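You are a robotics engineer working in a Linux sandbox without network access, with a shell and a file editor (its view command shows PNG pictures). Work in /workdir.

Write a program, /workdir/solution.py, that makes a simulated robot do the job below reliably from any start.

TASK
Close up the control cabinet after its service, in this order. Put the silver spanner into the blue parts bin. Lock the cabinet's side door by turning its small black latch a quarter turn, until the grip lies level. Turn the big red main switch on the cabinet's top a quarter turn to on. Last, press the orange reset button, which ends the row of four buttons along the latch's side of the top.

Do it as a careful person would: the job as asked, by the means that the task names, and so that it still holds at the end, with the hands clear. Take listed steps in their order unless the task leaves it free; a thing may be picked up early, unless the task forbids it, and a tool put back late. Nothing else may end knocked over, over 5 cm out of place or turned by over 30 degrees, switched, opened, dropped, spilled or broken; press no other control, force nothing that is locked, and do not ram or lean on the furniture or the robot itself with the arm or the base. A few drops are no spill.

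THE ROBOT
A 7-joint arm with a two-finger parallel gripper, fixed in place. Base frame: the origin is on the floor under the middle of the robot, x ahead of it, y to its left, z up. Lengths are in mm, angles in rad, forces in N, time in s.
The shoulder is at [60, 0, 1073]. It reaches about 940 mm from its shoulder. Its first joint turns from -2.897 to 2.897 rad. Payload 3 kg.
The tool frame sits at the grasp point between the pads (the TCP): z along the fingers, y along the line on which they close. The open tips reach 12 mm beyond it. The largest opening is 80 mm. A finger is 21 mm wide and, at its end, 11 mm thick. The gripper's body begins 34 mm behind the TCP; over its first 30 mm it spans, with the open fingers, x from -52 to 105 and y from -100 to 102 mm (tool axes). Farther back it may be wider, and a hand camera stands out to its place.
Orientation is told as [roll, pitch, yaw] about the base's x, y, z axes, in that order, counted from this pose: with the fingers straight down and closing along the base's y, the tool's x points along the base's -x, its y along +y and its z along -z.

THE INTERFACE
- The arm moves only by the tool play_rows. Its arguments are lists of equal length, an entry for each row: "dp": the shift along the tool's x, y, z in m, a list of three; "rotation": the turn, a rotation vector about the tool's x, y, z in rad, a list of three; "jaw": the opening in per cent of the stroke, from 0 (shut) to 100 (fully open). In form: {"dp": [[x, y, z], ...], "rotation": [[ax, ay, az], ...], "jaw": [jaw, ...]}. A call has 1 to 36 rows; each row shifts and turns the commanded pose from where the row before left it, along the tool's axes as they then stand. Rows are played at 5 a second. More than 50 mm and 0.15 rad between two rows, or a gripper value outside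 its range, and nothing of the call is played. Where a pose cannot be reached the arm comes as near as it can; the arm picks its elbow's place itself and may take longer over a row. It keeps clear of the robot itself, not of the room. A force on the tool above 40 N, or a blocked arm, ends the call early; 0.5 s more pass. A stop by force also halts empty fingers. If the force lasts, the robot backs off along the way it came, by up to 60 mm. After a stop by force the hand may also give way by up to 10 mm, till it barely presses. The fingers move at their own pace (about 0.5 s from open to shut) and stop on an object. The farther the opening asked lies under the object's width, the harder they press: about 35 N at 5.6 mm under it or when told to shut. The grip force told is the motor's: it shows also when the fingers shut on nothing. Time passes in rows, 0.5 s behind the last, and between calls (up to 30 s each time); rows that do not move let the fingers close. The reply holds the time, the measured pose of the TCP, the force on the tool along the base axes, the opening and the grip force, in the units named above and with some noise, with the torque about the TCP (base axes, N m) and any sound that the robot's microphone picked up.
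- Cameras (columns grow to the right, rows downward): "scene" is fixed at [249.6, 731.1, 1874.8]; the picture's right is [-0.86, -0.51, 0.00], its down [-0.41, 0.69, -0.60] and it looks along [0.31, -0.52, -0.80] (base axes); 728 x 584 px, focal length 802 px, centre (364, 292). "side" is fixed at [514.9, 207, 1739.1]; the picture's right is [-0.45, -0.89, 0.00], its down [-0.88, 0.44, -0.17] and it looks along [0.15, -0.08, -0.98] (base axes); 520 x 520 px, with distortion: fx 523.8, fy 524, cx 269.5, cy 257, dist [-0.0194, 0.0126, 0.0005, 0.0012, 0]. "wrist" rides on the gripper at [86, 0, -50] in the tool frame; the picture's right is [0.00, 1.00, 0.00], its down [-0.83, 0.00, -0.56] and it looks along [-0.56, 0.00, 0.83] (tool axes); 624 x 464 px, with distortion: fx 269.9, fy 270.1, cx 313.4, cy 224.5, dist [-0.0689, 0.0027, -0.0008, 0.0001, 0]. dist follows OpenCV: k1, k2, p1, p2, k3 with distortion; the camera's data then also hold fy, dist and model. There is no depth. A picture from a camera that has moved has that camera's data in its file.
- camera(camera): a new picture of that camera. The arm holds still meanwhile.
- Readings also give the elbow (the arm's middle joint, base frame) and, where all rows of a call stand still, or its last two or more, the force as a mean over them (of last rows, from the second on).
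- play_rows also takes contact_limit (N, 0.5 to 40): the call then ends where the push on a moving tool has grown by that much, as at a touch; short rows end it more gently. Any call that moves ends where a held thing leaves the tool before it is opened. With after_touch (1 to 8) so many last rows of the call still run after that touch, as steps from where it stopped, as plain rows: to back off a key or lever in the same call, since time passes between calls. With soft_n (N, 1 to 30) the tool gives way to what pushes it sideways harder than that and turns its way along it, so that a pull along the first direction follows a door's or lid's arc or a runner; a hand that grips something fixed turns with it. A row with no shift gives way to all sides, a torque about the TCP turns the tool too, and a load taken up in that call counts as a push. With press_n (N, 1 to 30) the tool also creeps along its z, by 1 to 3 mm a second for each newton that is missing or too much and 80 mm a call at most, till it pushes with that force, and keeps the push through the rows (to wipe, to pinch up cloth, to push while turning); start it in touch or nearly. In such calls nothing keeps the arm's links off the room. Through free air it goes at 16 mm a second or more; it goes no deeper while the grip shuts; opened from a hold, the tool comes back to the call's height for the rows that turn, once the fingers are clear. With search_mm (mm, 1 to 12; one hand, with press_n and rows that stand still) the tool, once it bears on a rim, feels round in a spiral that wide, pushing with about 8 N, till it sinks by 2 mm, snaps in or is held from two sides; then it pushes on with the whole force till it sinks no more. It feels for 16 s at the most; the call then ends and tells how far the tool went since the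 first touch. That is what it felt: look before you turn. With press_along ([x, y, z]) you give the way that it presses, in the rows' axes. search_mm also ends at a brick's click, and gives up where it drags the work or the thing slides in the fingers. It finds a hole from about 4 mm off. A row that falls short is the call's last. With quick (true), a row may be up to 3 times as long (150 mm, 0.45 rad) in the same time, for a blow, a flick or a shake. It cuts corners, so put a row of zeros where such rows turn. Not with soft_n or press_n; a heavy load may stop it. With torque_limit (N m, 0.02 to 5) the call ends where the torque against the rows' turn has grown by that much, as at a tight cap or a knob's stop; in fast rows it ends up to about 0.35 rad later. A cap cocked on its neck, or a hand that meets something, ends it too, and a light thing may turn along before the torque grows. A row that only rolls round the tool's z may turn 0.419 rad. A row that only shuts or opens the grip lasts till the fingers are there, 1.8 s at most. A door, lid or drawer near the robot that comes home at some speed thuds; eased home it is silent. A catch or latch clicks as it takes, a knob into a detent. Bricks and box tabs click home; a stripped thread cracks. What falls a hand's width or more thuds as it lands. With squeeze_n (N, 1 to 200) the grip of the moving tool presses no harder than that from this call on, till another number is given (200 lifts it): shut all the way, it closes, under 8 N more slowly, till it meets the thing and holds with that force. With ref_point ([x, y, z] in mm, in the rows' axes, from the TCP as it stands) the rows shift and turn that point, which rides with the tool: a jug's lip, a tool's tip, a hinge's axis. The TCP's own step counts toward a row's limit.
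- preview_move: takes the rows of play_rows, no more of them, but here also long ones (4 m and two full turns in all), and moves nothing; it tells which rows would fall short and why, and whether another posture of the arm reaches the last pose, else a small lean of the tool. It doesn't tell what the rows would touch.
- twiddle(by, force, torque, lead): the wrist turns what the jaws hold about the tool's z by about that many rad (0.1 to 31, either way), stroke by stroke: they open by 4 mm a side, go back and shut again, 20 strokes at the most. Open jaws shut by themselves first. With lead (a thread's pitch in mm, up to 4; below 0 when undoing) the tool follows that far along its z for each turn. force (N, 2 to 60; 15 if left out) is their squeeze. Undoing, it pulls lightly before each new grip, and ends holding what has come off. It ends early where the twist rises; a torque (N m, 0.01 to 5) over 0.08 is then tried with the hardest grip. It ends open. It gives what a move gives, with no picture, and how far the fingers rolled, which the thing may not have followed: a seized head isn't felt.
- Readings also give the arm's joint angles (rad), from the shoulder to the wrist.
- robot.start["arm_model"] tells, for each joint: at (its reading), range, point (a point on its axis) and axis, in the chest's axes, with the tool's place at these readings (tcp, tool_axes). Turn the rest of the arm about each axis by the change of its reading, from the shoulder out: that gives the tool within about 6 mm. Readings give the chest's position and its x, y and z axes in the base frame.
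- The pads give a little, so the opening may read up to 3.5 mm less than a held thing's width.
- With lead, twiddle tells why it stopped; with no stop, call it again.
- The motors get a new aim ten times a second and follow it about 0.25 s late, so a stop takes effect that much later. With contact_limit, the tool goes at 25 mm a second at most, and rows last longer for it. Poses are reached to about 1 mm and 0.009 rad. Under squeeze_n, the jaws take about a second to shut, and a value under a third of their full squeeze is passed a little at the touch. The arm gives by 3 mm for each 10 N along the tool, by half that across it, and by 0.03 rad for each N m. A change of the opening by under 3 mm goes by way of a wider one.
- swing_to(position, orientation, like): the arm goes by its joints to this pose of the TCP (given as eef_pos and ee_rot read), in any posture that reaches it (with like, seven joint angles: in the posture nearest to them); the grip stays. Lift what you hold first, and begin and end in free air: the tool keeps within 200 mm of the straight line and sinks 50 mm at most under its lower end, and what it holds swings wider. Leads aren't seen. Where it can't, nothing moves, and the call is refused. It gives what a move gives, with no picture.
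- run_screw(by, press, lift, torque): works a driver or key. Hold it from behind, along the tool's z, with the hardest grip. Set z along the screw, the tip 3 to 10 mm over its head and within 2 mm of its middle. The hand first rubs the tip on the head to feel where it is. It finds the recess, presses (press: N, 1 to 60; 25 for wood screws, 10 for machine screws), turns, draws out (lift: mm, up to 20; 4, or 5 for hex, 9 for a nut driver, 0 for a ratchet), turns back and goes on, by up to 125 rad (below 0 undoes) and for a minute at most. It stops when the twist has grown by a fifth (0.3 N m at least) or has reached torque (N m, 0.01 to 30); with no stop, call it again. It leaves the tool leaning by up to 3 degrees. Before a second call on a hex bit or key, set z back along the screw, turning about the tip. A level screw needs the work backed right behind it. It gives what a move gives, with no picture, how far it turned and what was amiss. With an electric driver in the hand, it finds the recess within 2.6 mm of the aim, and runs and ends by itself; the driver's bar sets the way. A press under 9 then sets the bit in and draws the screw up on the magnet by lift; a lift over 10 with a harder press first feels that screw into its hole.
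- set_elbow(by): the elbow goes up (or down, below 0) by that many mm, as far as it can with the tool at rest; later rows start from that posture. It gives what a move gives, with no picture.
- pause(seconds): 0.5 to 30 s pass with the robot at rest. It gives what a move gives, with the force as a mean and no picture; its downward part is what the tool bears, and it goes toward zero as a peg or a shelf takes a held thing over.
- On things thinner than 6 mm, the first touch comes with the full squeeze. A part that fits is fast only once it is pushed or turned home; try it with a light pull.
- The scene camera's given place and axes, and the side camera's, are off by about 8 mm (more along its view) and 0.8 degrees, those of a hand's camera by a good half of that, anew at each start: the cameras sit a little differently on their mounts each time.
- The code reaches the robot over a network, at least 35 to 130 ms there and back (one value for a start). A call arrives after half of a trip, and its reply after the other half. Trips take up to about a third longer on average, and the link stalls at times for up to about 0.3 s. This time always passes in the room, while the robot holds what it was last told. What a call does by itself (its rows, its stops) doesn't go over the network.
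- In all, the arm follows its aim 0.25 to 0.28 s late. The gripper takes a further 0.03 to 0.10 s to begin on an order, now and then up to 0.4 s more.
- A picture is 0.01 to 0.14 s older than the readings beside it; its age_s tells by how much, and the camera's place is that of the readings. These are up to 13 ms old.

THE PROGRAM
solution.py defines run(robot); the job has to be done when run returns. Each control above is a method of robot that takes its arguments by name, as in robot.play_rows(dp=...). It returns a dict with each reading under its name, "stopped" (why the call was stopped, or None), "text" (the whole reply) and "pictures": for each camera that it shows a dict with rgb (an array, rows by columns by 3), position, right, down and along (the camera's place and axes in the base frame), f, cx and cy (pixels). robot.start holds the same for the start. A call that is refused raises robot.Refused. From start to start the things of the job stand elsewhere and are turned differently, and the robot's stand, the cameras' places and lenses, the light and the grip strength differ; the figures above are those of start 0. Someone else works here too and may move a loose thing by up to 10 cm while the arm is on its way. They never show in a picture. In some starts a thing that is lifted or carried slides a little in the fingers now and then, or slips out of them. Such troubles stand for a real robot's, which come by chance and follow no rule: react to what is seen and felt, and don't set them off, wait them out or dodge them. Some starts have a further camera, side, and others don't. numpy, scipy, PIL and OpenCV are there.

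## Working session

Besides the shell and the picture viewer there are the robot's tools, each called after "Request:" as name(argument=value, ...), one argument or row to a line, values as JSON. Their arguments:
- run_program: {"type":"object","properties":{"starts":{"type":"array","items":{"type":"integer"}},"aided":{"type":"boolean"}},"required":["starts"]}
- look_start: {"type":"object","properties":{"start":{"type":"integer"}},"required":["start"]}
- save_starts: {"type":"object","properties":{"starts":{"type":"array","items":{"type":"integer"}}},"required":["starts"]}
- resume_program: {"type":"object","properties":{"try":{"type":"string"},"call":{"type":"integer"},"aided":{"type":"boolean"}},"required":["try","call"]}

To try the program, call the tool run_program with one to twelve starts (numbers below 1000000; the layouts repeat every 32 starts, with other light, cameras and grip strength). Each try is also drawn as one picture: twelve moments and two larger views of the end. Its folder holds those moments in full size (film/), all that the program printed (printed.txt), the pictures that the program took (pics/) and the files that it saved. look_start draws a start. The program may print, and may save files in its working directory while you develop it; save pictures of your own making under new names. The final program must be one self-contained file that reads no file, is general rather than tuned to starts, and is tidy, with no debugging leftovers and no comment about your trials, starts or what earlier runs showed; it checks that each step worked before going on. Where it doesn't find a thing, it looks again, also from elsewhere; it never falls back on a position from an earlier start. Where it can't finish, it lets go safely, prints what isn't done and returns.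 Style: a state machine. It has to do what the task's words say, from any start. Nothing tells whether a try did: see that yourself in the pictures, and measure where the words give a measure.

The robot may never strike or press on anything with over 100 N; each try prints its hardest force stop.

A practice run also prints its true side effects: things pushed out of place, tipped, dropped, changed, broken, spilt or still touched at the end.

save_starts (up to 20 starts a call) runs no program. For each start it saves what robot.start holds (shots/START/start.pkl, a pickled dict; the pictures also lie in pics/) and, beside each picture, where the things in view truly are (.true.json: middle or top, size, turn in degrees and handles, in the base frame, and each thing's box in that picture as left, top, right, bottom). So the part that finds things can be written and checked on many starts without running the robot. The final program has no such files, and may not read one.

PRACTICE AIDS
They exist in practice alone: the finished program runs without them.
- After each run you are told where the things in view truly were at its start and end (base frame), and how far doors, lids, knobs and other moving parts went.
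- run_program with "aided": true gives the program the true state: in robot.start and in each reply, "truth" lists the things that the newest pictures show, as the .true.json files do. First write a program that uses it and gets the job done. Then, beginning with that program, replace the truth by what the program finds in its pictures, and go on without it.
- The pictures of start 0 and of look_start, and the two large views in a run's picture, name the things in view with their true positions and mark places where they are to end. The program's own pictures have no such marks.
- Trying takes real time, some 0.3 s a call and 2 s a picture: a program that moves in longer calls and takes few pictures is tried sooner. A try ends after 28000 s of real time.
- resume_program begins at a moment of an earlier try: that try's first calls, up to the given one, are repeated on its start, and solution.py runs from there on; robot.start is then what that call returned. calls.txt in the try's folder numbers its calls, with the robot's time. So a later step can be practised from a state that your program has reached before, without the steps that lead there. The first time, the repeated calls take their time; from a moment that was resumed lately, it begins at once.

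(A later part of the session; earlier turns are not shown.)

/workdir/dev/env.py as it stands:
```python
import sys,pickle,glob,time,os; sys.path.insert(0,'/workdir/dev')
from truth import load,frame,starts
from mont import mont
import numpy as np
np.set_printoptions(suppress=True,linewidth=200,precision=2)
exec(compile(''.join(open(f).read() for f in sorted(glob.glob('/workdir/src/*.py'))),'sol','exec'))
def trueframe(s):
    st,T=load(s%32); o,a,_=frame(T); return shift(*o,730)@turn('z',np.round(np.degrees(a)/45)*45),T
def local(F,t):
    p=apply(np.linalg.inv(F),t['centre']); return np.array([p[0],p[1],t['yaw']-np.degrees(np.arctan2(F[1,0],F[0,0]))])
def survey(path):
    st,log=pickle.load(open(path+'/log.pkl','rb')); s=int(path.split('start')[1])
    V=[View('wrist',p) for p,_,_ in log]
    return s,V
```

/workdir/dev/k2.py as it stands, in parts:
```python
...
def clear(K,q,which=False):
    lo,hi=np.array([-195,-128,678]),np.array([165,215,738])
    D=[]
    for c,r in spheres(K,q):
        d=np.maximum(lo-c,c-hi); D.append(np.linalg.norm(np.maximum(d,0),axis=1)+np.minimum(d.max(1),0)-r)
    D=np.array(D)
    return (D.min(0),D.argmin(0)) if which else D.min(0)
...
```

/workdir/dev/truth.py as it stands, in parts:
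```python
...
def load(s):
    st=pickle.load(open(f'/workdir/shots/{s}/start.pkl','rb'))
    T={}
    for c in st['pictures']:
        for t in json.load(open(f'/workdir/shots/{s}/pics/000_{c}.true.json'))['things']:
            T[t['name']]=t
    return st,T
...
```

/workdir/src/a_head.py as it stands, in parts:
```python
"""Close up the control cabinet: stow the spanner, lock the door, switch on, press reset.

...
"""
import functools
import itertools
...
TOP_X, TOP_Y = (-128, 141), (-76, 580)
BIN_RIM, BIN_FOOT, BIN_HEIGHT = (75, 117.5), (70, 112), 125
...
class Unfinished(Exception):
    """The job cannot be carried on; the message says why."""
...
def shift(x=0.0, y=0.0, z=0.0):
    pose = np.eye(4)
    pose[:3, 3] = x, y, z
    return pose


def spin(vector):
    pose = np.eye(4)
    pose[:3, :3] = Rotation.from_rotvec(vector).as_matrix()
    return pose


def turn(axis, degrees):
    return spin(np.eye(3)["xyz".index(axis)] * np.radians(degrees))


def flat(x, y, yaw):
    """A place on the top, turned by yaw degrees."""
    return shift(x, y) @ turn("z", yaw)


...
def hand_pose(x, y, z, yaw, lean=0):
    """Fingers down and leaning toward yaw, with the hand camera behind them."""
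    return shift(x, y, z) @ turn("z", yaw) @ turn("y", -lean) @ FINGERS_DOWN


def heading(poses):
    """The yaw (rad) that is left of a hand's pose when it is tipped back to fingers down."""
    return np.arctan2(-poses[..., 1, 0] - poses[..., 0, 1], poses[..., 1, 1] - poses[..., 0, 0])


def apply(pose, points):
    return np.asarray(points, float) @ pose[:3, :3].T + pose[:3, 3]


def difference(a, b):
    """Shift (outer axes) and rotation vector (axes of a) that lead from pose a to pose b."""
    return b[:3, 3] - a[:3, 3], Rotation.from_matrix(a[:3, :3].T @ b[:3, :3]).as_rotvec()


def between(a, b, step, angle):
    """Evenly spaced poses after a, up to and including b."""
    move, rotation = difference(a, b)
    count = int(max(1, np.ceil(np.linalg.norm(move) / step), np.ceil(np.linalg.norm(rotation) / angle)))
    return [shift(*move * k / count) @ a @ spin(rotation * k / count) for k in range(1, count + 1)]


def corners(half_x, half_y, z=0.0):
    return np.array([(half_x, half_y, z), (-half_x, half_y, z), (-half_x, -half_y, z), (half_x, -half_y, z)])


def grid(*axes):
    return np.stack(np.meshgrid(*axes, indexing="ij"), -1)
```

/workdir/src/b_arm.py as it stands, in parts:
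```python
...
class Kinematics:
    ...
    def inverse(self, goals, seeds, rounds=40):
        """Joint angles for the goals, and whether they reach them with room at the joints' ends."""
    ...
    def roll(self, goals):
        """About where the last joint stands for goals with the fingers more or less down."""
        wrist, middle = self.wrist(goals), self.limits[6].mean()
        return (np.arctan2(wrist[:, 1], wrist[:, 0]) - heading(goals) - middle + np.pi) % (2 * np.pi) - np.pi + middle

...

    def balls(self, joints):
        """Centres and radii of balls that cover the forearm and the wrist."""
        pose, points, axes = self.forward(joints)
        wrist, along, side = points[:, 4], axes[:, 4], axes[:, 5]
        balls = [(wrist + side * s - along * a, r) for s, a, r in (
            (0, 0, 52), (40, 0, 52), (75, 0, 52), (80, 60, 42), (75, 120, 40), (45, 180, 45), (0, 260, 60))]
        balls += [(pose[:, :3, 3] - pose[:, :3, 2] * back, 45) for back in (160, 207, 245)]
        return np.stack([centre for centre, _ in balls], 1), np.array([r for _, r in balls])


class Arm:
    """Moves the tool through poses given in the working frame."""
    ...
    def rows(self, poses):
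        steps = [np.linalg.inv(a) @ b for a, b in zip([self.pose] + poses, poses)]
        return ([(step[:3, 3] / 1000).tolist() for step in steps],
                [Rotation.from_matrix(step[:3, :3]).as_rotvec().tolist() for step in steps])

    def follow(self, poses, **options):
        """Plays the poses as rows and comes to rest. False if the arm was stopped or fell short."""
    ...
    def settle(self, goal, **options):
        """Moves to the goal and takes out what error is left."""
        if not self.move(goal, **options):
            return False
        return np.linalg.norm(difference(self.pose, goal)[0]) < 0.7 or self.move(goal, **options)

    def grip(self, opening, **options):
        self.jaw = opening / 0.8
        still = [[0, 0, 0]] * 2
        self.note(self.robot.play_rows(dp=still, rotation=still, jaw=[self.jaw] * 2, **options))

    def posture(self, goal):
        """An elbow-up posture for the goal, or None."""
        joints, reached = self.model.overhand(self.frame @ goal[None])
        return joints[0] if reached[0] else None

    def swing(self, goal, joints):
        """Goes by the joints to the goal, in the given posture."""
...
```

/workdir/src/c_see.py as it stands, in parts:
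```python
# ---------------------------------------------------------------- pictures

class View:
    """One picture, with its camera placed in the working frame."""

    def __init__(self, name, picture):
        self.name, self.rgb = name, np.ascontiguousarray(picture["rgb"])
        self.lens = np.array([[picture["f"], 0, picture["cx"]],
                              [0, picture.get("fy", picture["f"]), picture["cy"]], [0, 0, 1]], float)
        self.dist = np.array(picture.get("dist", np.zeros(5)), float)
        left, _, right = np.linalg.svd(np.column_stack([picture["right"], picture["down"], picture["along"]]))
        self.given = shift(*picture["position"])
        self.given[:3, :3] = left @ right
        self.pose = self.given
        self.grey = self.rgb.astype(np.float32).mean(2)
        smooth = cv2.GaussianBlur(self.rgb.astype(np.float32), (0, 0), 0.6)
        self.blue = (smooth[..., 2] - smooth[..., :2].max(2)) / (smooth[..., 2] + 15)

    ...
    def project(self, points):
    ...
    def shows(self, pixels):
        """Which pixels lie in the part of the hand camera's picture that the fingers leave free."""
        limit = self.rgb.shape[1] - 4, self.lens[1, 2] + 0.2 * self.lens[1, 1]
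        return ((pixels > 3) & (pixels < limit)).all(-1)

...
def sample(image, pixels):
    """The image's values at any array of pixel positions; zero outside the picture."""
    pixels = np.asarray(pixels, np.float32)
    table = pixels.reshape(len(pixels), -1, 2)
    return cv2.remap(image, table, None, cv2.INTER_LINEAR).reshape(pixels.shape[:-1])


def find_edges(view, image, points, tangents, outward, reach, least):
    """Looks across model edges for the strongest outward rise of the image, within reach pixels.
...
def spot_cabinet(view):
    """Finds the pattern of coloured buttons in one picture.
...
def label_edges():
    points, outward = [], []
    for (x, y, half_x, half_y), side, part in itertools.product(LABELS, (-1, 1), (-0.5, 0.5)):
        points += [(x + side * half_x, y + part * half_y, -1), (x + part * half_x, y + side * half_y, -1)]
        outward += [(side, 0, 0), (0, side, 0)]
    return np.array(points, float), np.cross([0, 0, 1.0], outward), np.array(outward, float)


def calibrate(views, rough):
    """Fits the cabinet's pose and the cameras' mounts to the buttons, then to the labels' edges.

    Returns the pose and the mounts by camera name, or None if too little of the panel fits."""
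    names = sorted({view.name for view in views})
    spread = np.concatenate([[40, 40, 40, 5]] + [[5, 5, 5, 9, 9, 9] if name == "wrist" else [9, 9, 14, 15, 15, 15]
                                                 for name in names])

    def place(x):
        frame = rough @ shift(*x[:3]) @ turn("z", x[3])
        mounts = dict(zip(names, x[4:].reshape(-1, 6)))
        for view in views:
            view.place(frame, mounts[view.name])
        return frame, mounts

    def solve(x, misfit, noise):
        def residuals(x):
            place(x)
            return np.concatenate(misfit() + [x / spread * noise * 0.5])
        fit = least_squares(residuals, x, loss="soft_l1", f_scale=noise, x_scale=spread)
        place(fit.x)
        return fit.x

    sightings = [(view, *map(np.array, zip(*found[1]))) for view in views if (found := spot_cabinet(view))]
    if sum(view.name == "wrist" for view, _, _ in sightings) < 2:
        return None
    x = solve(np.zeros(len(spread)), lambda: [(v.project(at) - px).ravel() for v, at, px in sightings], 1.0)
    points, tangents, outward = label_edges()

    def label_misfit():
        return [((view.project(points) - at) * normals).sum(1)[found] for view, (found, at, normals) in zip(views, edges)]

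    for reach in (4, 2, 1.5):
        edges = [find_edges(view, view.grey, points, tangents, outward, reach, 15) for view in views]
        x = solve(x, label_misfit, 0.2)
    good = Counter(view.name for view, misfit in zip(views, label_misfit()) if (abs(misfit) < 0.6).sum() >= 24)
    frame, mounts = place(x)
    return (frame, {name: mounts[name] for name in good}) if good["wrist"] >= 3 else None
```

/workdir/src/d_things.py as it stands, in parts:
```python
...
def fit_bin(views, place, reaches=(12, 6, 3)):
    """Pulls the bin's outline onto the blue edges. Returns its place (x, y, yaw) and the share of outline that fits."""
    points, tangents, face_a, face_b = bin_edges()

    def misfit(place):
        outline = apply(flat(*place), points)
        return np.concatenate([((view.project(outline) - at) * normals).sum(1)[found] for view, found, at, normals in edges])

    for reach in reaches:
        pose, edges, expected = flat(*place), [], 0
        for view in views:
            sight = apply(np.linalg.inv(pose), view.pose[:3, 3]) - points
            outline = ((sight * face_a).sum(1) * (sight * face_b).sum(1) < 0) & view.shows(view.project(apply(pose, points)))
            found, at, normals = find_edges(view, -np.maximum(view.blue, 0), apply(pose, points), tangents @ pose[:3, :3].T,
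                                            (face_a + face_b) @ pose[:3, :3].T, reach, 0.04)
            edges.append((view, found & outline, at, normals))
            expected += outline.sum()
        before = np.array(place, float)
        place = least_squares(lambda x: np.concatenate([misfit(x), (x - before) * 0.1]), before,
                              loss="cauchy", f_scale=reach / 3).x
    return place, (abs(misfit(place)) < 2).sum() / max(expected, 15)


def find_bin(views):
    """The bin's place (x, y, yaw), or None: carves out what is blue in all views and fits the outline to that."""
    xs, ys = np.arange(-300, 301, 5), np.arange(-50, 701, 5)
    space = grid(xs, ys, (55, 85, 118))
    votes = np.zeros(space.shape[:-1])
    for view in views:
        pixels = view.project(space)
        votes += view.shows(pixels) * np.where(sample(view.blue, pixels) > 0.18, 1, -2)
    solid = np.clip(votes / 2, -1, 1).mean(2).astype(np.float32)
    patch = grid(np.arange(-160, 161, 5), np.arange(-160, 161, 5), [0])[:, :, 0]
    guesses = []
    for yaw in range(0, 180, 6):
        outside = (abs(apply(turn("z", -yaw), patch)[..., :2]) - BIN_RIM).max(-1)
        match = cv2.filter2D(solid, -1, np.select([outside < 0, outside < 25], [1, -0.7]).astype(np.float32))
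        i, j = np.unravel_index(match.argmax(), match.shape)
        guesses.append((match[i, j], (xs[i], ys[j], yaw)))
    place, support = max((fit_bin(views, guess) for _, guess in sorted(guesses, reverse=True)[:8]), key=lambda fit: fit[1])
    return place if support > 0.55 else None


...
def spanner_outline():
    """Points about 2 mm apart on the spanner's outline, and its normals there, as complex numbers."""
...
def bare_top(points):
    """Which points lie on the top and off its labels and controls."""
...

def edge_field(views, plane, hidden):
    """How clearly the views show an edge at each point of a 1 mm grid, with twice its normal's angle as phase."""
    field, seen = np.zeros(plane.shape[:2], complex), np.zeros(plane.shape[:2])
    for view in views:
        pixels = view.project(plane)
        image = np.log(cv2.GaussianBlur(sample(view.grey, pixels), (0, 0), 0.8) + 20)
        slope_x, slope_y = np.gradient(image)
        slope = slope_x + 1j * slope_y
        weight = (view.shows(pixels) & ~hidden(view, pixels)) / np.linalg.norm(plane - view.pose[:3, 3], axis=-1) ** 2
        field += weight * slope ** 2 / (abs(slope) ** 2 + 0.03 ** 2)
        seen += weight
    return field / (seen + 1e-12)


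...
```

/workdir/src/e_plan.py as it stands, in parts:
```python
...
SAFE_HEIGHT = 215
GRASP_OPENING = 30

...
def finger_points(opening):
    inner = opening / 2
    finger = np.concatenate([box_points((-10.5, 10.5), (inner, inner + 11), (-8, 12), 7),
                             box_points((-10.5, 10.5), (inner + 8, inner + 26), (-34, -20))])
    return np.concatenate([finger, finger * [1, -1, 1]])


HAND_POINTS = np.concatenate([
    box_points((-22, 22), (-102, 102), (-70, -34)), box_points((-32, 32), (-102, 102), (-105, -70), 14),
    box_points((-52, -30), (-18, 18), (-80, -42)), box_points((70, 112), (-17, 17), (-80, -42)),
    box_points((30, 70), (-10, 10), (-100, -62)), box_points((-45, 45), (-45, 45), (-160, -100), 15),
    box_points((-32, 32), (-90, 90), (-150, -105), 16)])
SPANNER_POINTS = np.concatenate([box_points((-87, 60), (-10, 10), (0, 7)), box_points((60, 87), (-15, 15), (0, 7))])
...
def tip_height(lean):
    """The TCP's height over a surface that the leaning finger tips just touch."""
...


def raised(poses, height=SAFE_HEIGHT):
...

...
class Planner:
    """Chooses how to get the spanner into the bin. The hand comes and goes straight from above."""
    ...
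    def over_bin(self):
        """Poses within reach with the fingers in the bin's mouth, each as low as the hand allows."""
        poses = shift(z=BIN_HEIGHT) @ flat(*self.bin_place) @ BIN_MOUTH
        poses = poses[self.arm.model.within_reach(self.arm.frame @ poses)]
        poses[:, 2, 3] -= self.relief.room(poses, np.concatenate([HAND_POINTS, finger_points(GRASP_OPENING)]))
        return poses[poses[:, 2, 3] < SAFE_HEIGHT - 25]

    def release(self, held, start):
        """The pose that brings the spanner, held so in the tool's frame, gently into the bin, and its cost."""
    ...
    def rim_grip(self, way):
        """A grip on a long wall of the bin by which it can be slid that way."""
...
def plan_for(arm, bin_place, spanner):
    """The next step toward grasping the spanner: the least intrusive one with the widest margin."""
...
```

```bash
cd /workdir; python - <<'E'
p='src/d_things.py'; s=open(p).read()
a=s.index('def edge_field(')
s=s[:a]+'''def edge_field(views, plane, visible):
    """How clearly the views show an edge at each point of a 1 mm grid, with twice its normal's angle as phase.

    Also returns which points were seen at all."""
    field, seen = np.zeros(plane.shape[:2], complex), np.zeros(plane.shape[:2])
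    for view in views:
        pixels = view.project(plane)
        image = np.log(cv2.GaussianBlur(sample(view.grey, pixels), (0, 0), 0.8) + 20)
        slope_x, slope_y = np.gradient(image)
        slope = slope_x + 1j * slope_y
        weight = visible(view, pixels) / np.linalg.norm(plane - view.pose[:3, 3], axis=-1) ** 2
        field += weight * slope ** 2 / (abs(slope) ** 2 + 0.03 ** 2)
        seen += weight
    return field / (seen + 1e-12), seen > 0


def best_fit(field, seen, outline, places):
    """Of the places (row, column, degrees), the one where the outline fits the edge field best.

    Returns it with the mean fit of the part that was seen, and that part's share of the outline."""
    (points, normals), phase = outline, np.exp(1j * np.radians(places[:, 2:]))
    at, wanted = places[:, :1] + 1j * places[:, 1:2] + points * phase, (normals * phase) ** 2
    real, imag, share = (sample(part.astype(np.float32), np.stack([at.imag, at.real], -1))
                         for part in (field.real, field.imag, seen))
    fit, share = (real * wanted.real + imag * wanted.imag).mean(1), share.mean(1)
    best = fit.argmax()
    return places[best], fit[best] / max(share[best], 0.1), share[best]


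def spanner_guesses(field):
    """Rough places (row, column, degrees) where the edge field looks most like the spanner."""
    points, normals = spanner_outline()
    coarse = [cv2.GaussianBlur(part.astype(np.float32), (0, 0), 1.3)[::2, ::2] for part in (field.real, field.imag)]
    guesses = []
    for yaw in range(0, 360, 3):
        phase = np.exp(1j * np.radians(yaw))
        kernel, cells = np.zeros((91, 91), complex), np.round(points * phase / 2) + 45 + 45j
        np.add.at(kernel, (cells.real.astype(int), cells.imag.astype(int)), (normals * phase) ** 2)
        match = sum(cv2.filter2D(image, -1, part.astype(np.float32), borderType=cv2.BORDER_CONSTANT)
                    for image, part in zip(coarse, (kernel.real, kernel.imag)))
        i, j = np.unravel_index(match.argmax(), match.shape)
        guesses.append((match[i, j], (2 * i, 2 * j, yaw)))
    return [guess for _, guess in sorted(guesses, reverse=True)[:6]]


def find_spanner(views, bin_place, near=None):
    """The spanner's best place (x, y, yaw) on the top, how well it fits, and how much of it is in view."""
    plane = grid(np.arange(TOP_X[0] - 20, TOP_X[1] + 20), np.arange(*TOP_Y), [4.0])[:, :, 0]
    origin, bare = plane[0, 0] * [1, 1, 0], bare_top(plane)
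    rim, foot = corners(BIN_RIM[0] + 4, BIN_RIM[1] + 4, BIN_HEIGHT + 2), corners(BIN_FOOT[0] + 4, BIN_FOOT[1] + 4)
    ends = apply(flat(*bin_place), np.concatenate([rim, foot]))
    body = np.linspace(ends[:, None], ends[None], 12).reshape(-1, 3)

    def visible(view, pixels):
        ahead = body[(body - view.pose[:3, 3]) @ view.pose[:3, 2] > 15]
        shadow = np.zeros(view.grey.shape, np.float32)
        if len(ahead):
            cv2.fillConvexPoly(shadow, cv2.convexHull(view.project(ahead).astype(np.int32)), 1)
        return bare & view.shows(pixels) & (sample(shadow, pixels) == 0)

    field, seen = edge_field(views, plane, visible)
    guesses = spanner_guesses(field) if near is None else [near - origin]
    around = grid(np.arange(-4, 4.1), np.arange(-4, 4.1), np.arange(-3, 3.1, 0.5)).reshape(-1, 3)
    place, fit, share = best_fit(field, seen, spanner_outline(), np.concatenate([around + guess for guess in guesses]))
    return place + origin, fit, share


def spanner_in_bin(view, bin_place):
    """Whether something long, slim and not blue shows inside the bin."""
    pose = flat(*bin_place)
    floor = grid(np.arange(-BIN_FOOT[0], BIN_FOOT[0]), np.arange(-BIN_FOOT[1], BIN_FOOT[1]), [8.0])[:, :, 0]
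    eye = apply(np.linalg.inv(pose), view.pose[:3, 3])
    at_rim = floor + (eye - floor) * (BIN_HEIGHT - 8) / (eye[2] - 8)
    pixels = view.project(apply(pose, floor))
    inside = view.shows(pixels) & (abs(at_rim[..., :2]) < np.subtract(BIN_RIM, 4)).all(-1)
    if not inside.any():
        return False
    blue = sample(view.blue, pixels)
    pale = (inside & (blue < 0.7 * np.median(blue[inside]))).astype(np.uint8)
    contours, _ = cv2.findContours(cv2.morphologyEx(pale, cv2.MORPH_CLOSE, np.ones((7, 7))),
                                   cv2.RETR_EXTERNAL, cv2.CHAIN_APPROX_SIMPLE)
    sizes = [sorted(cv2.minAreaRect(contour)[1]) for contour in contours]
    return any(6 < width < 45 and length > 100 for width, length in sizes)


# ---------------------------------------------------------------- reading the latch and the switch

def read_grip(view, grip):
    """How far the grip stands turned (degrees), its pivot's offset (x, y) in its face, and how well it fits."""
    steps = np.arange(-45.0, 46)
    plane = apply(grip.face, grid(steps, steps, [0])[:, :, 0])
    field, seen = edge_field([view], plane, lambda view, pixels: sample(np.ones_like(view.grey), pixels) > 0.99)
    along = np.arange(grip.ends[0] + 3, grip.ends[1] - 2, 1.5)
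    across = np.arange(-3, 3.1, 1.5) * 1j
    points = np.concatenate([along + 1j * grip.half_width, along - 1j * grip.half_width,
                             across + grip.ends[0], across + grip.ends[1]])
    normals = np.concatenate([np.full(2 * len(along), 1j), np.ones(2 * len(across))])
    places = grid(np.arange(41, 49.1), np.arange(41, 49.1), np.arange(-20, 110.1)).reshape(-1, 3)
    place, fit, _ = best_fit(field, seen, (points, normals), places)
    return place[2], place[:2] - 45, fit


'''
open(p,'w').write(s)

p='src/a_head.py'; s=open(p).read()
s=s.replace('''def grid(*axes):
    return np.stack(np.meshgrid(*axes, indexing="ij"), -1)
''','''def grid(*axes):
    return np.stack(np.meshgrid(*axes, indexing="ij"), -1)


# A grip's face: origin on the pivot, z into the cabinet, x along the grip before it is turned.
Grip = namedtuple("Grip", "face half_width ends")
LATCH = Grip(shift(-178, -26, -130) @ turn("y", 90) @ turn("z", 180), 5, (-26, 19))
SWITCH = Grip(hand_pose(0, 0, 48, 135), 6, (-22, 22))
RESET_BUTTON = (-95, -36, 16)
''')
open(p,'w').write(s)

p='src/b_arm.py'; s=open(p).read()
s=s.replace('''    def posture(self, goal):''','''    def can_follow(self, poses):
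        dp, rotation = self.rows(poses)
        return "would fall short" not in self.robot.preview_move(dp=dp, rotation=rotation, jaw=[self.jaw] * len(dp))

    def carry(self, goal):
        """The way to the goal with the fingers down, turning round the side that the last joint allows."""
        start = self.pose
        yaw_a, yaw_b = heading(start), heading(goal)
        roll_a, roll_b = self.model.roll(self.frame @ np.array([start, goal]))
        yaw_b += 2 * np.pi * np.round((roll_a - roll_b - yaw_b + yaw_a) / (2 * np.pi))
        tipped_a, tipped_b = start @ spin([0, 0, 0]), goal @ spin([0, 0, yaw_b - yaw_a])
        move, rotation = difference(tipped_a, tipped_b)
        count = int(1 + max(np.linalg.norm(move) / 20, (np.linalg.norm(rotation) + abs(yaw_b - yaw_a)) / 0.11))
        return [shift(*move * t) @ start @ spin(rotation * t) @ spin([0, 0, (yaw_a - yaw_b) * t])
                for t in np.arange(1, count + 1) / count]

    def posture(self, goal):''').replace('''        tipped_a, tipped_b = start @ spin([0, 0, 0]), goal @ spin([0, 0, yaw_b - yaw_a])
        move, rotation = difference(tipped_a, tipped_b)
''','''        move, rotation = difference(start, goal @ spin([0, 0, yaw_b - yaw_a]))
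''')
open(p,'w').write(s)
p='src/e_plan.py'; s=open(p).read()
s=s.replace("GRASP_OPENING = 30","GRASP_OPENING, RELEASE_OPENING = 30, 40").replace("np.concatenate([HAND_POINTS, finger_points(GRASP_OPENING)])","np.concatenate([HAND_POINTS, finger_points(RELEASE_OPENING)])")
open(p,'w').write(s)
E
cat > src/f_job.py <<'E'
# ---------------------------------------------------------------- the job

class State(Enum):
    FIND_CABINET = auto()
    CALIBRATE = auto()
    SURVEY = auto()
    PLAN = auto()
    DRAG = auto()
    SLIDE_BIN = auto()
    GRASP = auto()
    STOW = auto()
    CHECK_BIN = auto()
    RETURN_BIN = auto()
    LATCH = auto()
    SWITCH = auto()
    RESET = auto()
    DONE = auto()


MOST_TRIES = {State.SURVEY: 14, State.PLAN: 14, State.DRAG: 6, State.GRASP: 8, State.STOW: 10, State.CHECK_BIN: 10}
STEPS = ["put the spanner into the bin", "lock the door", "turn the main switch on", "press the reset button"]

# Hand poses (x, y, z, yaw, lean) from which the camera sees the panel, and the free end of the top.
PANEL_VIEWS = [(0, 20, 250, 100, 0), (-30, 40, 215, 45, -20), (-70, 100, 230, -10, 5)]
SURVEY_VIEWS = [(-10, 110, 220, 60, 20), (-110, 290, 310, 25, 15), (-10, 230, 350, 85, 10)]


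class Job:
    def __init__(self, robot):
        self.robot, self.arm = robot, Arm(robot)
        self.tries, self.steps_done = Counter(), 0
        self.mount = np.zeros(6)
        self.views = []
        self.bin = self.spanner = self.plan = None
        self.held = None
        self.bin_slid = np.zeros(3)
        self.failed_looks = 0

    def run(self):
        state = State.FIND_CABINET
        try:
            while state is not State.DONE:
                self.tries[state] += 1
                if self.tries[state] > MOST_TRIES.get(state, 4):
                    raise Unfinished(f"{state.name} keeps failing")
                print(state.name)
                state = getattr(self, state.name.lower())()
            print("The cabinet is closed up.")
        except (Unfinished, self.robot.Refused) as reason:
            print(f"Stopped: {reason}. Not done: {'; '.join(STEPS[self.steps_done:])}.")
            self.let_go()

    def let_go(self):
        """Lays a held spanner back where it was picked up, and lifts the hand clear."""
        with contextlib.suppress(self.robot.Refused):
            if self.holding():
                self.arm.follow(self.arm.carry(raised(self.plan.pose, self.arm.pose[2, 3])))
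                self.arm.move(shift(z=2) @ self.plan.pose, contact_limit=4)
            self.arm.grip(GRASP_OPENING)
            if self.tries[State.CALIBRATE] and self.arm.pose[2, 3] > 0:
                self.rise()

    # ---- moving and looking

    def holding(self):
        return self.held is not None and self.arm.opening > 6

    def rise(self, height=SAFE_HEIGHT):
        pose = self.arm.pose
        return pose[2, 3] > height - 5 or self.arm.move(raised(pose, height), step=25)

    def travel(self, goal):
        """Goes to a pose high over the top: by the joints when empty, along a level way when holding."""
        if self.holding():
            way = np.array(self.arm.carry(goal))
            lowest = ((way @ self.held)[:, 2, :3] @ SPANNER_POINTS.T).min() + self.held[2, 3] * 0
            way[:, 2, 3] = np.maximum(way[:, 2, 3], self.carry_height(way))
            return self.rise(way[0, 2, 3]) and self.arm.follow(between(self.arm.pose, way[0], 20, 0.1) + list(way[1:]))
        joints = self.arm.posture(goal)
        return joints is not None and self.rise() and self.arm.swing(goal, joints)

    def carry_height(self, poses):
        """The TCP's height at which the held spanner and the hand pass over the bin in all these poses."""
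        points = np.concatenate([apply(self.held, SPANNER_POINTS), HAND_POINTS])
        return BIN_HEIGHT + 30 - (poses[:, 2, :3] @ points.T).min()

    def toward_robot(self, point):
        way = (apply(np.linalg.inv(self.arm.frame), self.arm.model.shoulder) - point) * [1, 1, 0]
        return way / np.linalg.norm(way)

    def look(self):
        view = View("wrist", self.robot.camera(camera="wrist")["pictures"]["wrist"])
        view.place(self.arm.frame, self.mount)
        return view

    def look_from(self, pose, attempt=0):
        """A picture from that pose, or from as near to it as the arm gets; on later attempts from beside it."""
        pose = shift(30 * np.sin(2 * attempt), 30 * np.sin(4 * attempt), 15 * min(attempt, 2)) @ pose @ turn(
            "z", 15 * np.sin(2 * attempt))
        inward = self.toward_robot(pose[:3, 3])
        for pull in range(0, 400, 20):
            if self.arm.posture(shift(*inward * pull) @ pose) is not None:
                self.travel(shift(*inward * pull) @ pose)
                break
        return self.look()

    def unmoved(self, spanner=True):
        """Whether a new picture agrees with where the things were last seen, as far as it shows them."""
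        view = self.look()
        place, fit, count = fit_bin([view], self.bin, (6, 3))
        if count >= 12 and (fit < 0.35 or np.linalg.norm((place - self.bin)[:2]) > 12):
            return False
        if spanner:
            _, fit, share = find_spanner([view], self.bin, self.spanner)
            return share < 0.25 or fit > 0.4
        return True

    def come_down(self, pose, opening, spanner=True):
        """Brings the hand to just over the pose, and makes sure on the way that nothing has been moved."""
        self.arm.jaw = opening / 0.8
        return (self.travel(raised(pose)) and self.unmoved(spanner)
                and self.arm.settle(shift(z=60) @ pose, contact_limit=5) and self.unmoved(spanner)
                and self.arm.settle(shift(z=7) @ pose, contact_limit=5))

    def touch(self, pose):
        """Creeps down onto the surface that the pose lies on. False if it is not felt at about that height."""
        self.arm.move(shift(z=-4) @ pose, step=1.2, contact_limit=3)
        return bool(self.arm.reading["stopped"]) and abs(self.arm.pose[2, 3] - pose[2, 3]) < 3.5

    # ---- states: finding things

    def find_cabinet(self):
        def pictures():
            if self.tries[State.FIND_CABINET] == 1:
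                yield from sorted(self.robot.start["pictures"].items(), reverse=True)
            x, y, z = self.robot.start["eef_pos"]
            for change in (0, 40, -40, -80, 80):
                bearing = np.degrees(np.arctan2(y, x)) + change
                self.arm.frame = np.eye(4)
                pose = turn("z", bearing) @ hand_pose(480, 0, z, 0, 10 * self.tries[State.FIND_CABINET] - 5)
                if (joints := self.arm.posture(pose)) is not None and self.arm.swing(pose, joints):
                    for name in ("wrist", "scene"):
                        yield name, self.robot.camera(camera=name)["pictures"][name]

        for name, picture in pictures():
            if found := spot_cabinet(View(name, picture)):
                self.arm.frame = found[0]
                return State.CALIBRATE
        return State.FIND_CABINET

    def calibrate(self):
        for pose in PANEL_VIEWS:
            self.views.append(self.look_from(hand_pose(*pose), self.tries[State.CALIBRATE] - 1))
            if len(self.views) == 1:
                found = spot_cabinet(self.views[0])
                self.arm.frame = self.arm.frame @ found[0] if found else self.arm.frame
        result = calibrate(self.views, self.arm.frame)
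        if result is None:
            return State.CALIBRATE if any(map(spot_cabinet, self.views)) else State.FIND_CABINET
        self.arm.frame, self.mount = result
        self.views = self.views[-3:]
        return State.SURVEY

    def survey(self):
        poses = SURVEY_VIEWS if self.views else PANEL_VIEWS[::2] + SURVEY_VIEWS
        views = self.views + [self.look_from(hand_pose(*pose), self.failed_looks) for pose in poses]
        self.views = []
        self.bin = find_bin(views)
        if self.bin is not None:
            self.spanner, fit, share = find_spanner(views, self.bin)
            if fit > 0.5 and share > 0.45:
                self.failed_looks = 0
                return State.PLAN
        self.failed_looks += 1
        if self.failed_looks > 3:
            raise Unfinished("the bin is not to be seen" if self.bin is None else "the spanner is not to be seen")
        return State.SURVEY if self.bin is None else State.CHECK_BIN

    # ---- states: the spanner

    def plan_(self):
        self.plan = plan_for(self.arm, self.bin, self.spanner)
        if self.plan is None:
            raise Unfinished("the hand cannot get at the spanner or the bin")
        return self.plan.action

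    def drag(self):
        pose, way = self.plan.pose, self.plan.shift
        dragged = self.come_down(pose, 0) and self.touch(pose) and self.arm.move(
            shift(*way) @ self.arm.pose, step=5, press_n=6, press_along=(-pose[2, :3]).tolist())
        self.rise()
        if dragged:
            view = self.look_from(shift(*self.spanner + way) @ hand_pose(0, -70, SAFE_HEIGHT, 70) if False else
                                  hand_pose(*(self.spanner + way)[:2] - [10, 40], SAFE_HEIGHT, 65))
            self.spanner, fit, share = find_spanner([view], self.bin)
            if fit > 0.55 and share > 0.6:
                return State.PLAN
        return State.SURVEY

    def slide(self, plan):
        """Slides the bin by its rim."""
        pose = plan.pose
        if self.come_down(shift(z=25) @ pose, RELEASE_OPENING, spanner=False) and self.arm.move(pose, contact_limit=4):
            self.arm.grip(0, squeeze_n=15)
            if self.arm.opening > 1:
                before = self.arm.pose
                self.arm.move(shift(*plan.shift) @ before, step=8, contact_limit=10)
                slid = difference(before, self.arm.pose)[0] * [1, 1, 0]
                self.bin, self.bin_slid = self.bin + slid, self.bin_slid + slid
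            self.arm.grip(RELEASE_OPENING)
        self.rise()

    def slide_bin(self):
        self.slide(self.plan)
        return State.SURVEY

    def grasp(self):
        pose = self.plan.pose
        if self.come_down(pose, GRASP_OPENING) and self.touch(pose):
            self.arm.move(shift(z=0.8) @ self.arm.pose)
            self.arm.grip(0, squeeze_n=200)
            if 9 < self.arm.opening < 20:
                self.held = np.linalg.inv(self.arm.pose) @ flat(*self.spanner)
                return State.STOW
            self.arm.grip(GRASP_OPENING)
        self.rise()
        return State.SURVEY

    def stow(self):
        pose, _ = Planner(self.arm, self.bin, 10).release(self.held, self.arm.pose)
        if pose is None:
            pose, _ = Planner(self.arm, self.bin, 5).release(self.held, self.arm.pose)
        if pose is None:
            raise Unfinished("the bin is out of reach")
        arrived = self.travel(raised(pose, pose[2, 3] + 40)) and self.holding() and self.unmoved(spanner=False)
        if arrived:
            self.arm.move(pose, contact_limit=4)
        if not self.holding():
            self.held = None
            self.arm.grip(RELEASE_OPENING)
            return State.CHECK_BIN
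        if arrived and self.arm.pose[2, 3] < pose[2, 3] + 15:
            self.held = None
            self.arm.grip(RELEASE_OPENING)
            return State.CHECK_BIN
        place = find_bin([self.look_from(hand_pose(*pose), self.tries[State.STOW] - 1) for pose in SURVEY_VIEWS[1:]])
        self.bin = self.bin if place is None else place
        return State.STOW

    def check_bin(self):
        centre = self.bin * [1, 1, 0]
        inward = self.toward_robot(centre)
        facing = np.degrees(np.arctan2(inward[1], inward[0]))
        view = self.look_from(hand_pose(*(centre + 70 * inward)[:2], 270, facing - 25, -25), self.failed_looks)
        place, fit, _ = fit_bin([view], self.bin)
        if fit > 0.5 and spanner_in_bin(view, place):
            self.bin, self.steps_done = place, 1
            return State.RETURN_BIN
        return State.SURVEY

    def return_bin(self):
        if np.linalg.norm(self.bin_slid) < 15:
            return State.LATCH
        plan = Planner(self.arm, self.bin, 8).rim_grip(-self.bin_slid)
        if plan is None:
            raise Unfinished("the bin cannot be slid back to its place")
        self.slide(plan)
        return State.CHECK_BIN

    # ---- states: the controls

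    def latch(self):
        arm = self.arm
        arm.jaw = 36 / 0.8
        self.travel(hand_pose(-100, 0, 300, 20))
        top = latch_route(0)[0]
        joints, _ = arm.model.beside(arm.frame @ top[None])
        if not arm.swing(top, joints[0]):
            return State.LATCH
        crowded = shift(*10 * self.toward_robot(LATCH.face[:3, 3]))
        lean = next((lean for lean in (0, 8, 16, 24) if arm.can_follow([crowded @ pose for pose in latch_route(lean)])), 28)
        top, beside, before, holding = latch_route(lean)[:4]
        locked = False
        if arm.move(top) and arm.move(beside) and arm.settle(before):
            angle, offset, fit = read_grip(self.look(), LATCH)
            locked = fit > 0.4 and abs(angle - 90) < 5
            if fit > 0.4 and not locked:
                aim = shift(*LATCH.face[:3, :2] @ offset * 0)
                angle = 0 if abs(angle) < 6 else angle
                if arm.move(aim @ before @ turn("z", angle)) and arm.move(aim @ holding @ turn("z", angle), contact_limit=6):
                    arm.grip(0, squeeze_n=15)
                    if arm.opening > 6:
                        arm.move(arm.pose @ turn("z", 92 - angle), angle=0.07, torque_limit=0.8)
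                    arm.grip(36)
                arm.settle(shift(*difference(arm.pose, before)[0]) @ arm.pose)
                angle, _, fit = read_grip(self.look(), LATCH)
                locked = fit > 0.4 and abs(angle - 90) < 5
            print(f"latch at {angle:.0f} degrees")
        for pose in (beside, top):
            arm.move(shift(*difference(arm.pose, pose)[0]) @ arm.pose)
        if not locked:
            return State.LATCH
        self.steps_done = 2
        return State.SWITCH

    def switch(self):
        arm = self.arm
        arm.jaw = 48 / 0.8
        over, holding = SWITCH.face @ shift(z=-50), SWITCH.face @ shift(z=8)
        if self.travel(raised(over, 280)) and arm.settle(over):
            angle, _, fit = read_grip(self.look(), SWITCH)
            angle = 0 if fit < 0.3 or abs(angle) < 15 else angle
            arm.heard = ""
            if arm.move(over @ turn("z", angle)) and arm.move(holding @ turn("z", angle), contact_limit=6):
                arm.grip(0, squeeze_n=200)
                if 9 < arm.opening < 18:
                    arm.move(arm.pose @ turn("z", 91 - angle), angle=0.07, torque_limit=1.2)
                arm.grip(48)
            arm.settle(raised(arm.pose, over[2, 3]))
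            angle, _, fit = read_grip(self.look(), SWITCH)
            print(f"switch at {angle:.0f} degrees", fit, arm.heard)
            if "click" in arm.heard or (fit > 0.3 and abs(angle - 90) < 8):
                self.steps_done = 3
                return State.RESET
        return State.SWITCH

    def reset(self):
        arm = self.arm
        touching = shift(z=tip_height(0)) @ hand_pose(*RESET_BUTTON, 20)
        arm.jaw, arm.heard = 0, ""
        if self.travel(raised(touching)) and arm.move(shift(z=35) @ touching) and arm.settle(shift(z=5) @ touching, contact_limit=4):
            arm.move(shift(z=-8) @ touching, step=0.8, contact_limit=8)
        clicked = "click" in arm.heard
        self.rise()
        if not clicked:
            return State.RESET
        self.steps_done = 4
        return State.DONE


def latch_route(lean):
    """Down beside the door, in to the latch, round a quarter turn and back; leaning the wrist away from the robot."""
    holding = shift(*LATCH.face[:3, 3] + [5, 0, 0]) @ turn("z", -lean) @ shift(*-LATCH.face[:3, 3]) @ LATCH.face
    before = holding @ shift(z=-30)
    way_in = [raised(shift(y=70) @ before, 240), shift(y=70) @ before, before, holding]
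    return way_in + [pose @ turn("z", 92) for pose in reversed(way_in)]


def run(robot):
    Job(robot).run()
E
python - <<'E'
import re
p='/workdir/src/f_job.py'; s=open(p).read()
s=s.replace("    PLAN = auto()","    CHOOSE = auto()").replace("State.PLAN","State.CHOOSE").replace("def plan_(self)","def choose(self)")
s=s.replace('''            lowest = ((way @ self.held)[:, 2, :3] @ SPANNER_POINTS.T).min() + self.held[2, 3] * 0
''','')
s=s.replace('''shift(*self.spanner + way) @ hand_pose(0, -70, SAFE_HEIGHT, 70) if False else
                                  ''','')
open(p,'w').write(s)
p='/workdir/src/a_head.py'; s=open(p).read()
s=s.replace("import functools","import contextlib\nimport functools"); open(p,'w').write(s)
p='/workdir/src/b_arm.py'; s=open(p).read()
s=s.replace('''    def balls(self''','''    def beside(self, goals):
        """Elbow-up postures for goals with the fingers level and pointing to the arm's right."""
        wrist = self.wrist(goals)
        seeds = np.tile([0, 0.4, 0.1, 2.4, -1.7, 1.55, -0.25], (len(goals), 1))
        seeds[:, 0] = np.arctan2(wrist[:, 1], wrist[:, 0])
        return self.inverse(goals, seeds)

    def balls(self'''); open(p,'w').write(s)
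p='/workdir/src/d_things.py'; s=open(p).read()
s=s.replace('''Returns its place (x, y, yaw) and the share of outline that fits."""''','''

    Returns its place (x, y, yaw), the share of the outline's points in view that fit, and their number."""''').replace("blue edges. \n","blue edges.\n")
s=s.replace(".sum() / max(expected, 15)",".sum() / max(expected, 12), expected").replace("    place, support = max(","    place, support, _ = max(")
open(p,'w').write(s)
p='/workdir/src/c_see.py'; s=open(p).read()
a=s.index('def calibrate(')
s=s[:a]+'''def calibrate(views, rough):
    """Fits the cabinet's pose and the hand camera's mount to the buttons, then to the labels' edges.

    Returns both, or None if too little of the panel fits."""
    spread = np.array([40, 40, 40, 5, 5, 5, 5, 9, 9, 9])

    def place(x):
        frame = rough @ shift(*x[:3]) @ turn("z", x[3])
        for view in views:
            view.place(frame, x[4:])
        return frame, x[4:]

    def solve(x, misfit, noise):
        def residuals(x):
            place(x)
            return np.concatenate(misfit() + [x / spread * noise * 0.5])
        x = least_squares(residuals, x, loss="soft_l1", f_scale=noise, x_scale=spread).x
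        place(x)
        return x

    def button_misfit():
        return [(view.project(buttons) - pixels).ravel() for view, buttons, pixels in sightings]

    def label_misfit():
        return [((view.project(points) - at) * normals).sum(1)[found] for view, (found, at, normals) in zip(views, edges)]

    sightings = [(view, *map(np.array, zip(*found[1]))) for view in views if (found := spot_cabinet(view))]
    if len(sightings) < 2:
        return None
    x = solve(np.zeros(len(spread)), button_misfit, 1.0)
    points, tangents, outward = label_edges()
    for reach in (4, 2, 1.5):
        edges = [find_edges(view, view.grey, points, tangents, outward, reach, 15) for view in views]
        x = solve(x, label_misfit, 0.2)
    return place(x) if sum((abs(misfit) < 0.6).sum() >= 30 for misfit in label_misfit()) >= 3 else None


'''
s=s.replace('def __init__(self, name, picture):\n        self.name, self.rgb = name, np','def __init__(self, picture):\n        self.rgb = np')
open(p,'w').write(s)
p='/workdir/src/f_job.py'; s=open(p).read()
s=s.replace('View("wrist", self.robot','View(self.robot').replace('''yield from sorted(self.robot.start["pictures"].items(), reverse=True)''','''yield from (picture for _, picture in sorted(self.robot.start["pictures"].items(), reverse=True))''').replace('yield name, self.robot','yield self.robot').replace('for name, picture in pictures():','for picture in pictures():').replace('View(name, picture)','View(picture)')
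open(p,'w').write(s)
E
cat > dev/harness.py <<'E'


# ======== development harness
import pickle as _pk, sys as _sys
_LOG=[]; _OUT=open('trace.txt','w'); _print=print; _brief=[]
def print(*a): _print(*a,file=_OUT,flush=True); _brief.append(' '.join(map(str,a)))
def _t(*a): _print('     ',*a,file=_OUT,flush=True)
np.set_printoptions(suppress=True,linewidth=200,precision=2)
class _Robot:
    def __init__(s,r): s.r=r; s.start=r.start; s.Refused=r.Refused; s.job=None
    def __getattr__(s,name):
        def call(**kw):
            try: r=getattr(s.r,name)(**kw)
            except s.r.Refused as e: _t('REFUSED',name,e); _brief.append('REFUSED'); raise
            J=s.job
            if name=='camera':
                T={t['name']:t for t in r.get('truth',[])}; F=J.arm.frame; out=[]
                for n in('spanner','parts bin'):
                    if n in T: out.append((n,np.append(apply(np.linalg.inv(F),T[n]['centre']),[T[n]['yaw']-np.degrees(np.arctan2(F[1,0],F[0,0])),T[n]['tilt']]).round()))
                _LOG.append(dict(state=_brief[-1] if _brief else '',caller=_sys._getframe(2).f_code.co_name,pic=r['pictures'][kw['camera']],truth=T,frame=F,mount=J.mount,bin=J.bin,spanner=J.spanner,pose=J.arm.pose,held=J.held))
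                _t('pic',len(_LOG)-1,*out)
            elif name=='preview_move': _t('preview',r.get('would fall short'))
            else:
                old=J.arm.reading; J.arm.reading=r; p=J.arm.pose; J.arm.reading=old
                skip=('mean f','time_s','eef_pos','ee_rot','ft_','opening','grip_force','joint','elbow','chest')
                _t(name[:5],len(kw.get('dp',[])),{k:v for k,v in kw.items() if k in('contact_limit','press_n','torque_limit','squeeze_n')} or '',p[:3,3].round(1),'F',r['ft_force'],'T',round(float(np.linalg.norm(r['ft_torque'])),2),'open',r['opening'],'q',np.round(r['joint angles'],1),'t',r['time_s'],[l[:130] for l in r['text'].split('\n') if not l.startswith(skip)] or '')
                if 'thud' in r['text']: _brief.append('THUD')
                if 'out of reach' in r['text']: _brief.append('SHORT')
            return r
        return call
def _spy(name,fmt=lambda r:r):
    f=globals()[name]
    def g(*a,**k):
        r=f(*a,**k)
        if _sys._getframe(1).f_code.co_name!='<genexpr>': _t(name,fmt(r))
        return r
    globals()[name]=g
for _n in('find_bin','fit_bin','find_spanner','spanner_in_bin','read_grip'): _spy(_n)
_spy('plan_for',lambda p:p and (p.action.name,p.pose[:3,3],p.pose[:3,2],p.shift))
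def run(robot):
    r=_Robot(robot); r.job=Job(r)
    try: r.job.run()
    finally:
        _pk.dump(_LOG,open('log.pkl','wb')); _print(' '.join(_brief))
E
cat > dev/mk.sh <<'E'
cd /workdir; if [ "$1" = final ]; then cat src/*.py > solution.py; else cat src/*.py dev/harness.py > solution.py; fi; python -m py_compile solution.py
E
sh dev/mk.sh; cat > dev/t.py <<'E'
from env import *
for r,s in (('010_start15',15),('010_start0',0),('005_start9',9)):
    F,_=trueframe(s)
    for tag,cam,rep in pickle.load(open(f'runs/{r}/log.pkl','rb')):
        if tag in('pre','back','s1','s4'):
            v=View(rep['pictures'][cam]); v.place(F,np.array([-.75,2.3,6.8,-9.5,3,-3]) if s==9 else np.zeros(6)); print(r,tag,read_grip(v,SWITCH if s==9 else LATCH))
print(LATCH.face, latch_route(24)[3])
E
python dev/t.py
```

```text
010_start15 pre (np.float64(0.0), array([ 2., -3.]), np.float64(0.665904101653723))
010_start15 back (np.float64(90.0), array([1., 4.]), np.float64(0.6314749077428132))
010_start0 pre (np.float64(0.0), array([-4.,  1.]), np.float64(0.7681666221469641))
010_start0 back (np.float64(90.0), array([-2., -4.]), np.float64(0.7526608532643877))
005_start9 s1 (np.float64(-6.0), array([ 3., -1.]), np.float64(0.2745028029431244))
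005_start9 s4 (np.float64(87.0), array([ 1., -4.]), np.float64(0.4867393944398031))
[[  -0.   -0.    1. -178.]
 [   0.   -1.    0.  -26.]
 [   1.    0.    0. -130.]
 [   0.    0.    0.    1.]] [[  -0.     -0.41    0.91 -173.  ]
 [   0.     -0.91   -0.41  -26.  ]
 [   1.      0.      0.   -130.  ]
 [   0.      0.      0.      1.  ]]
```

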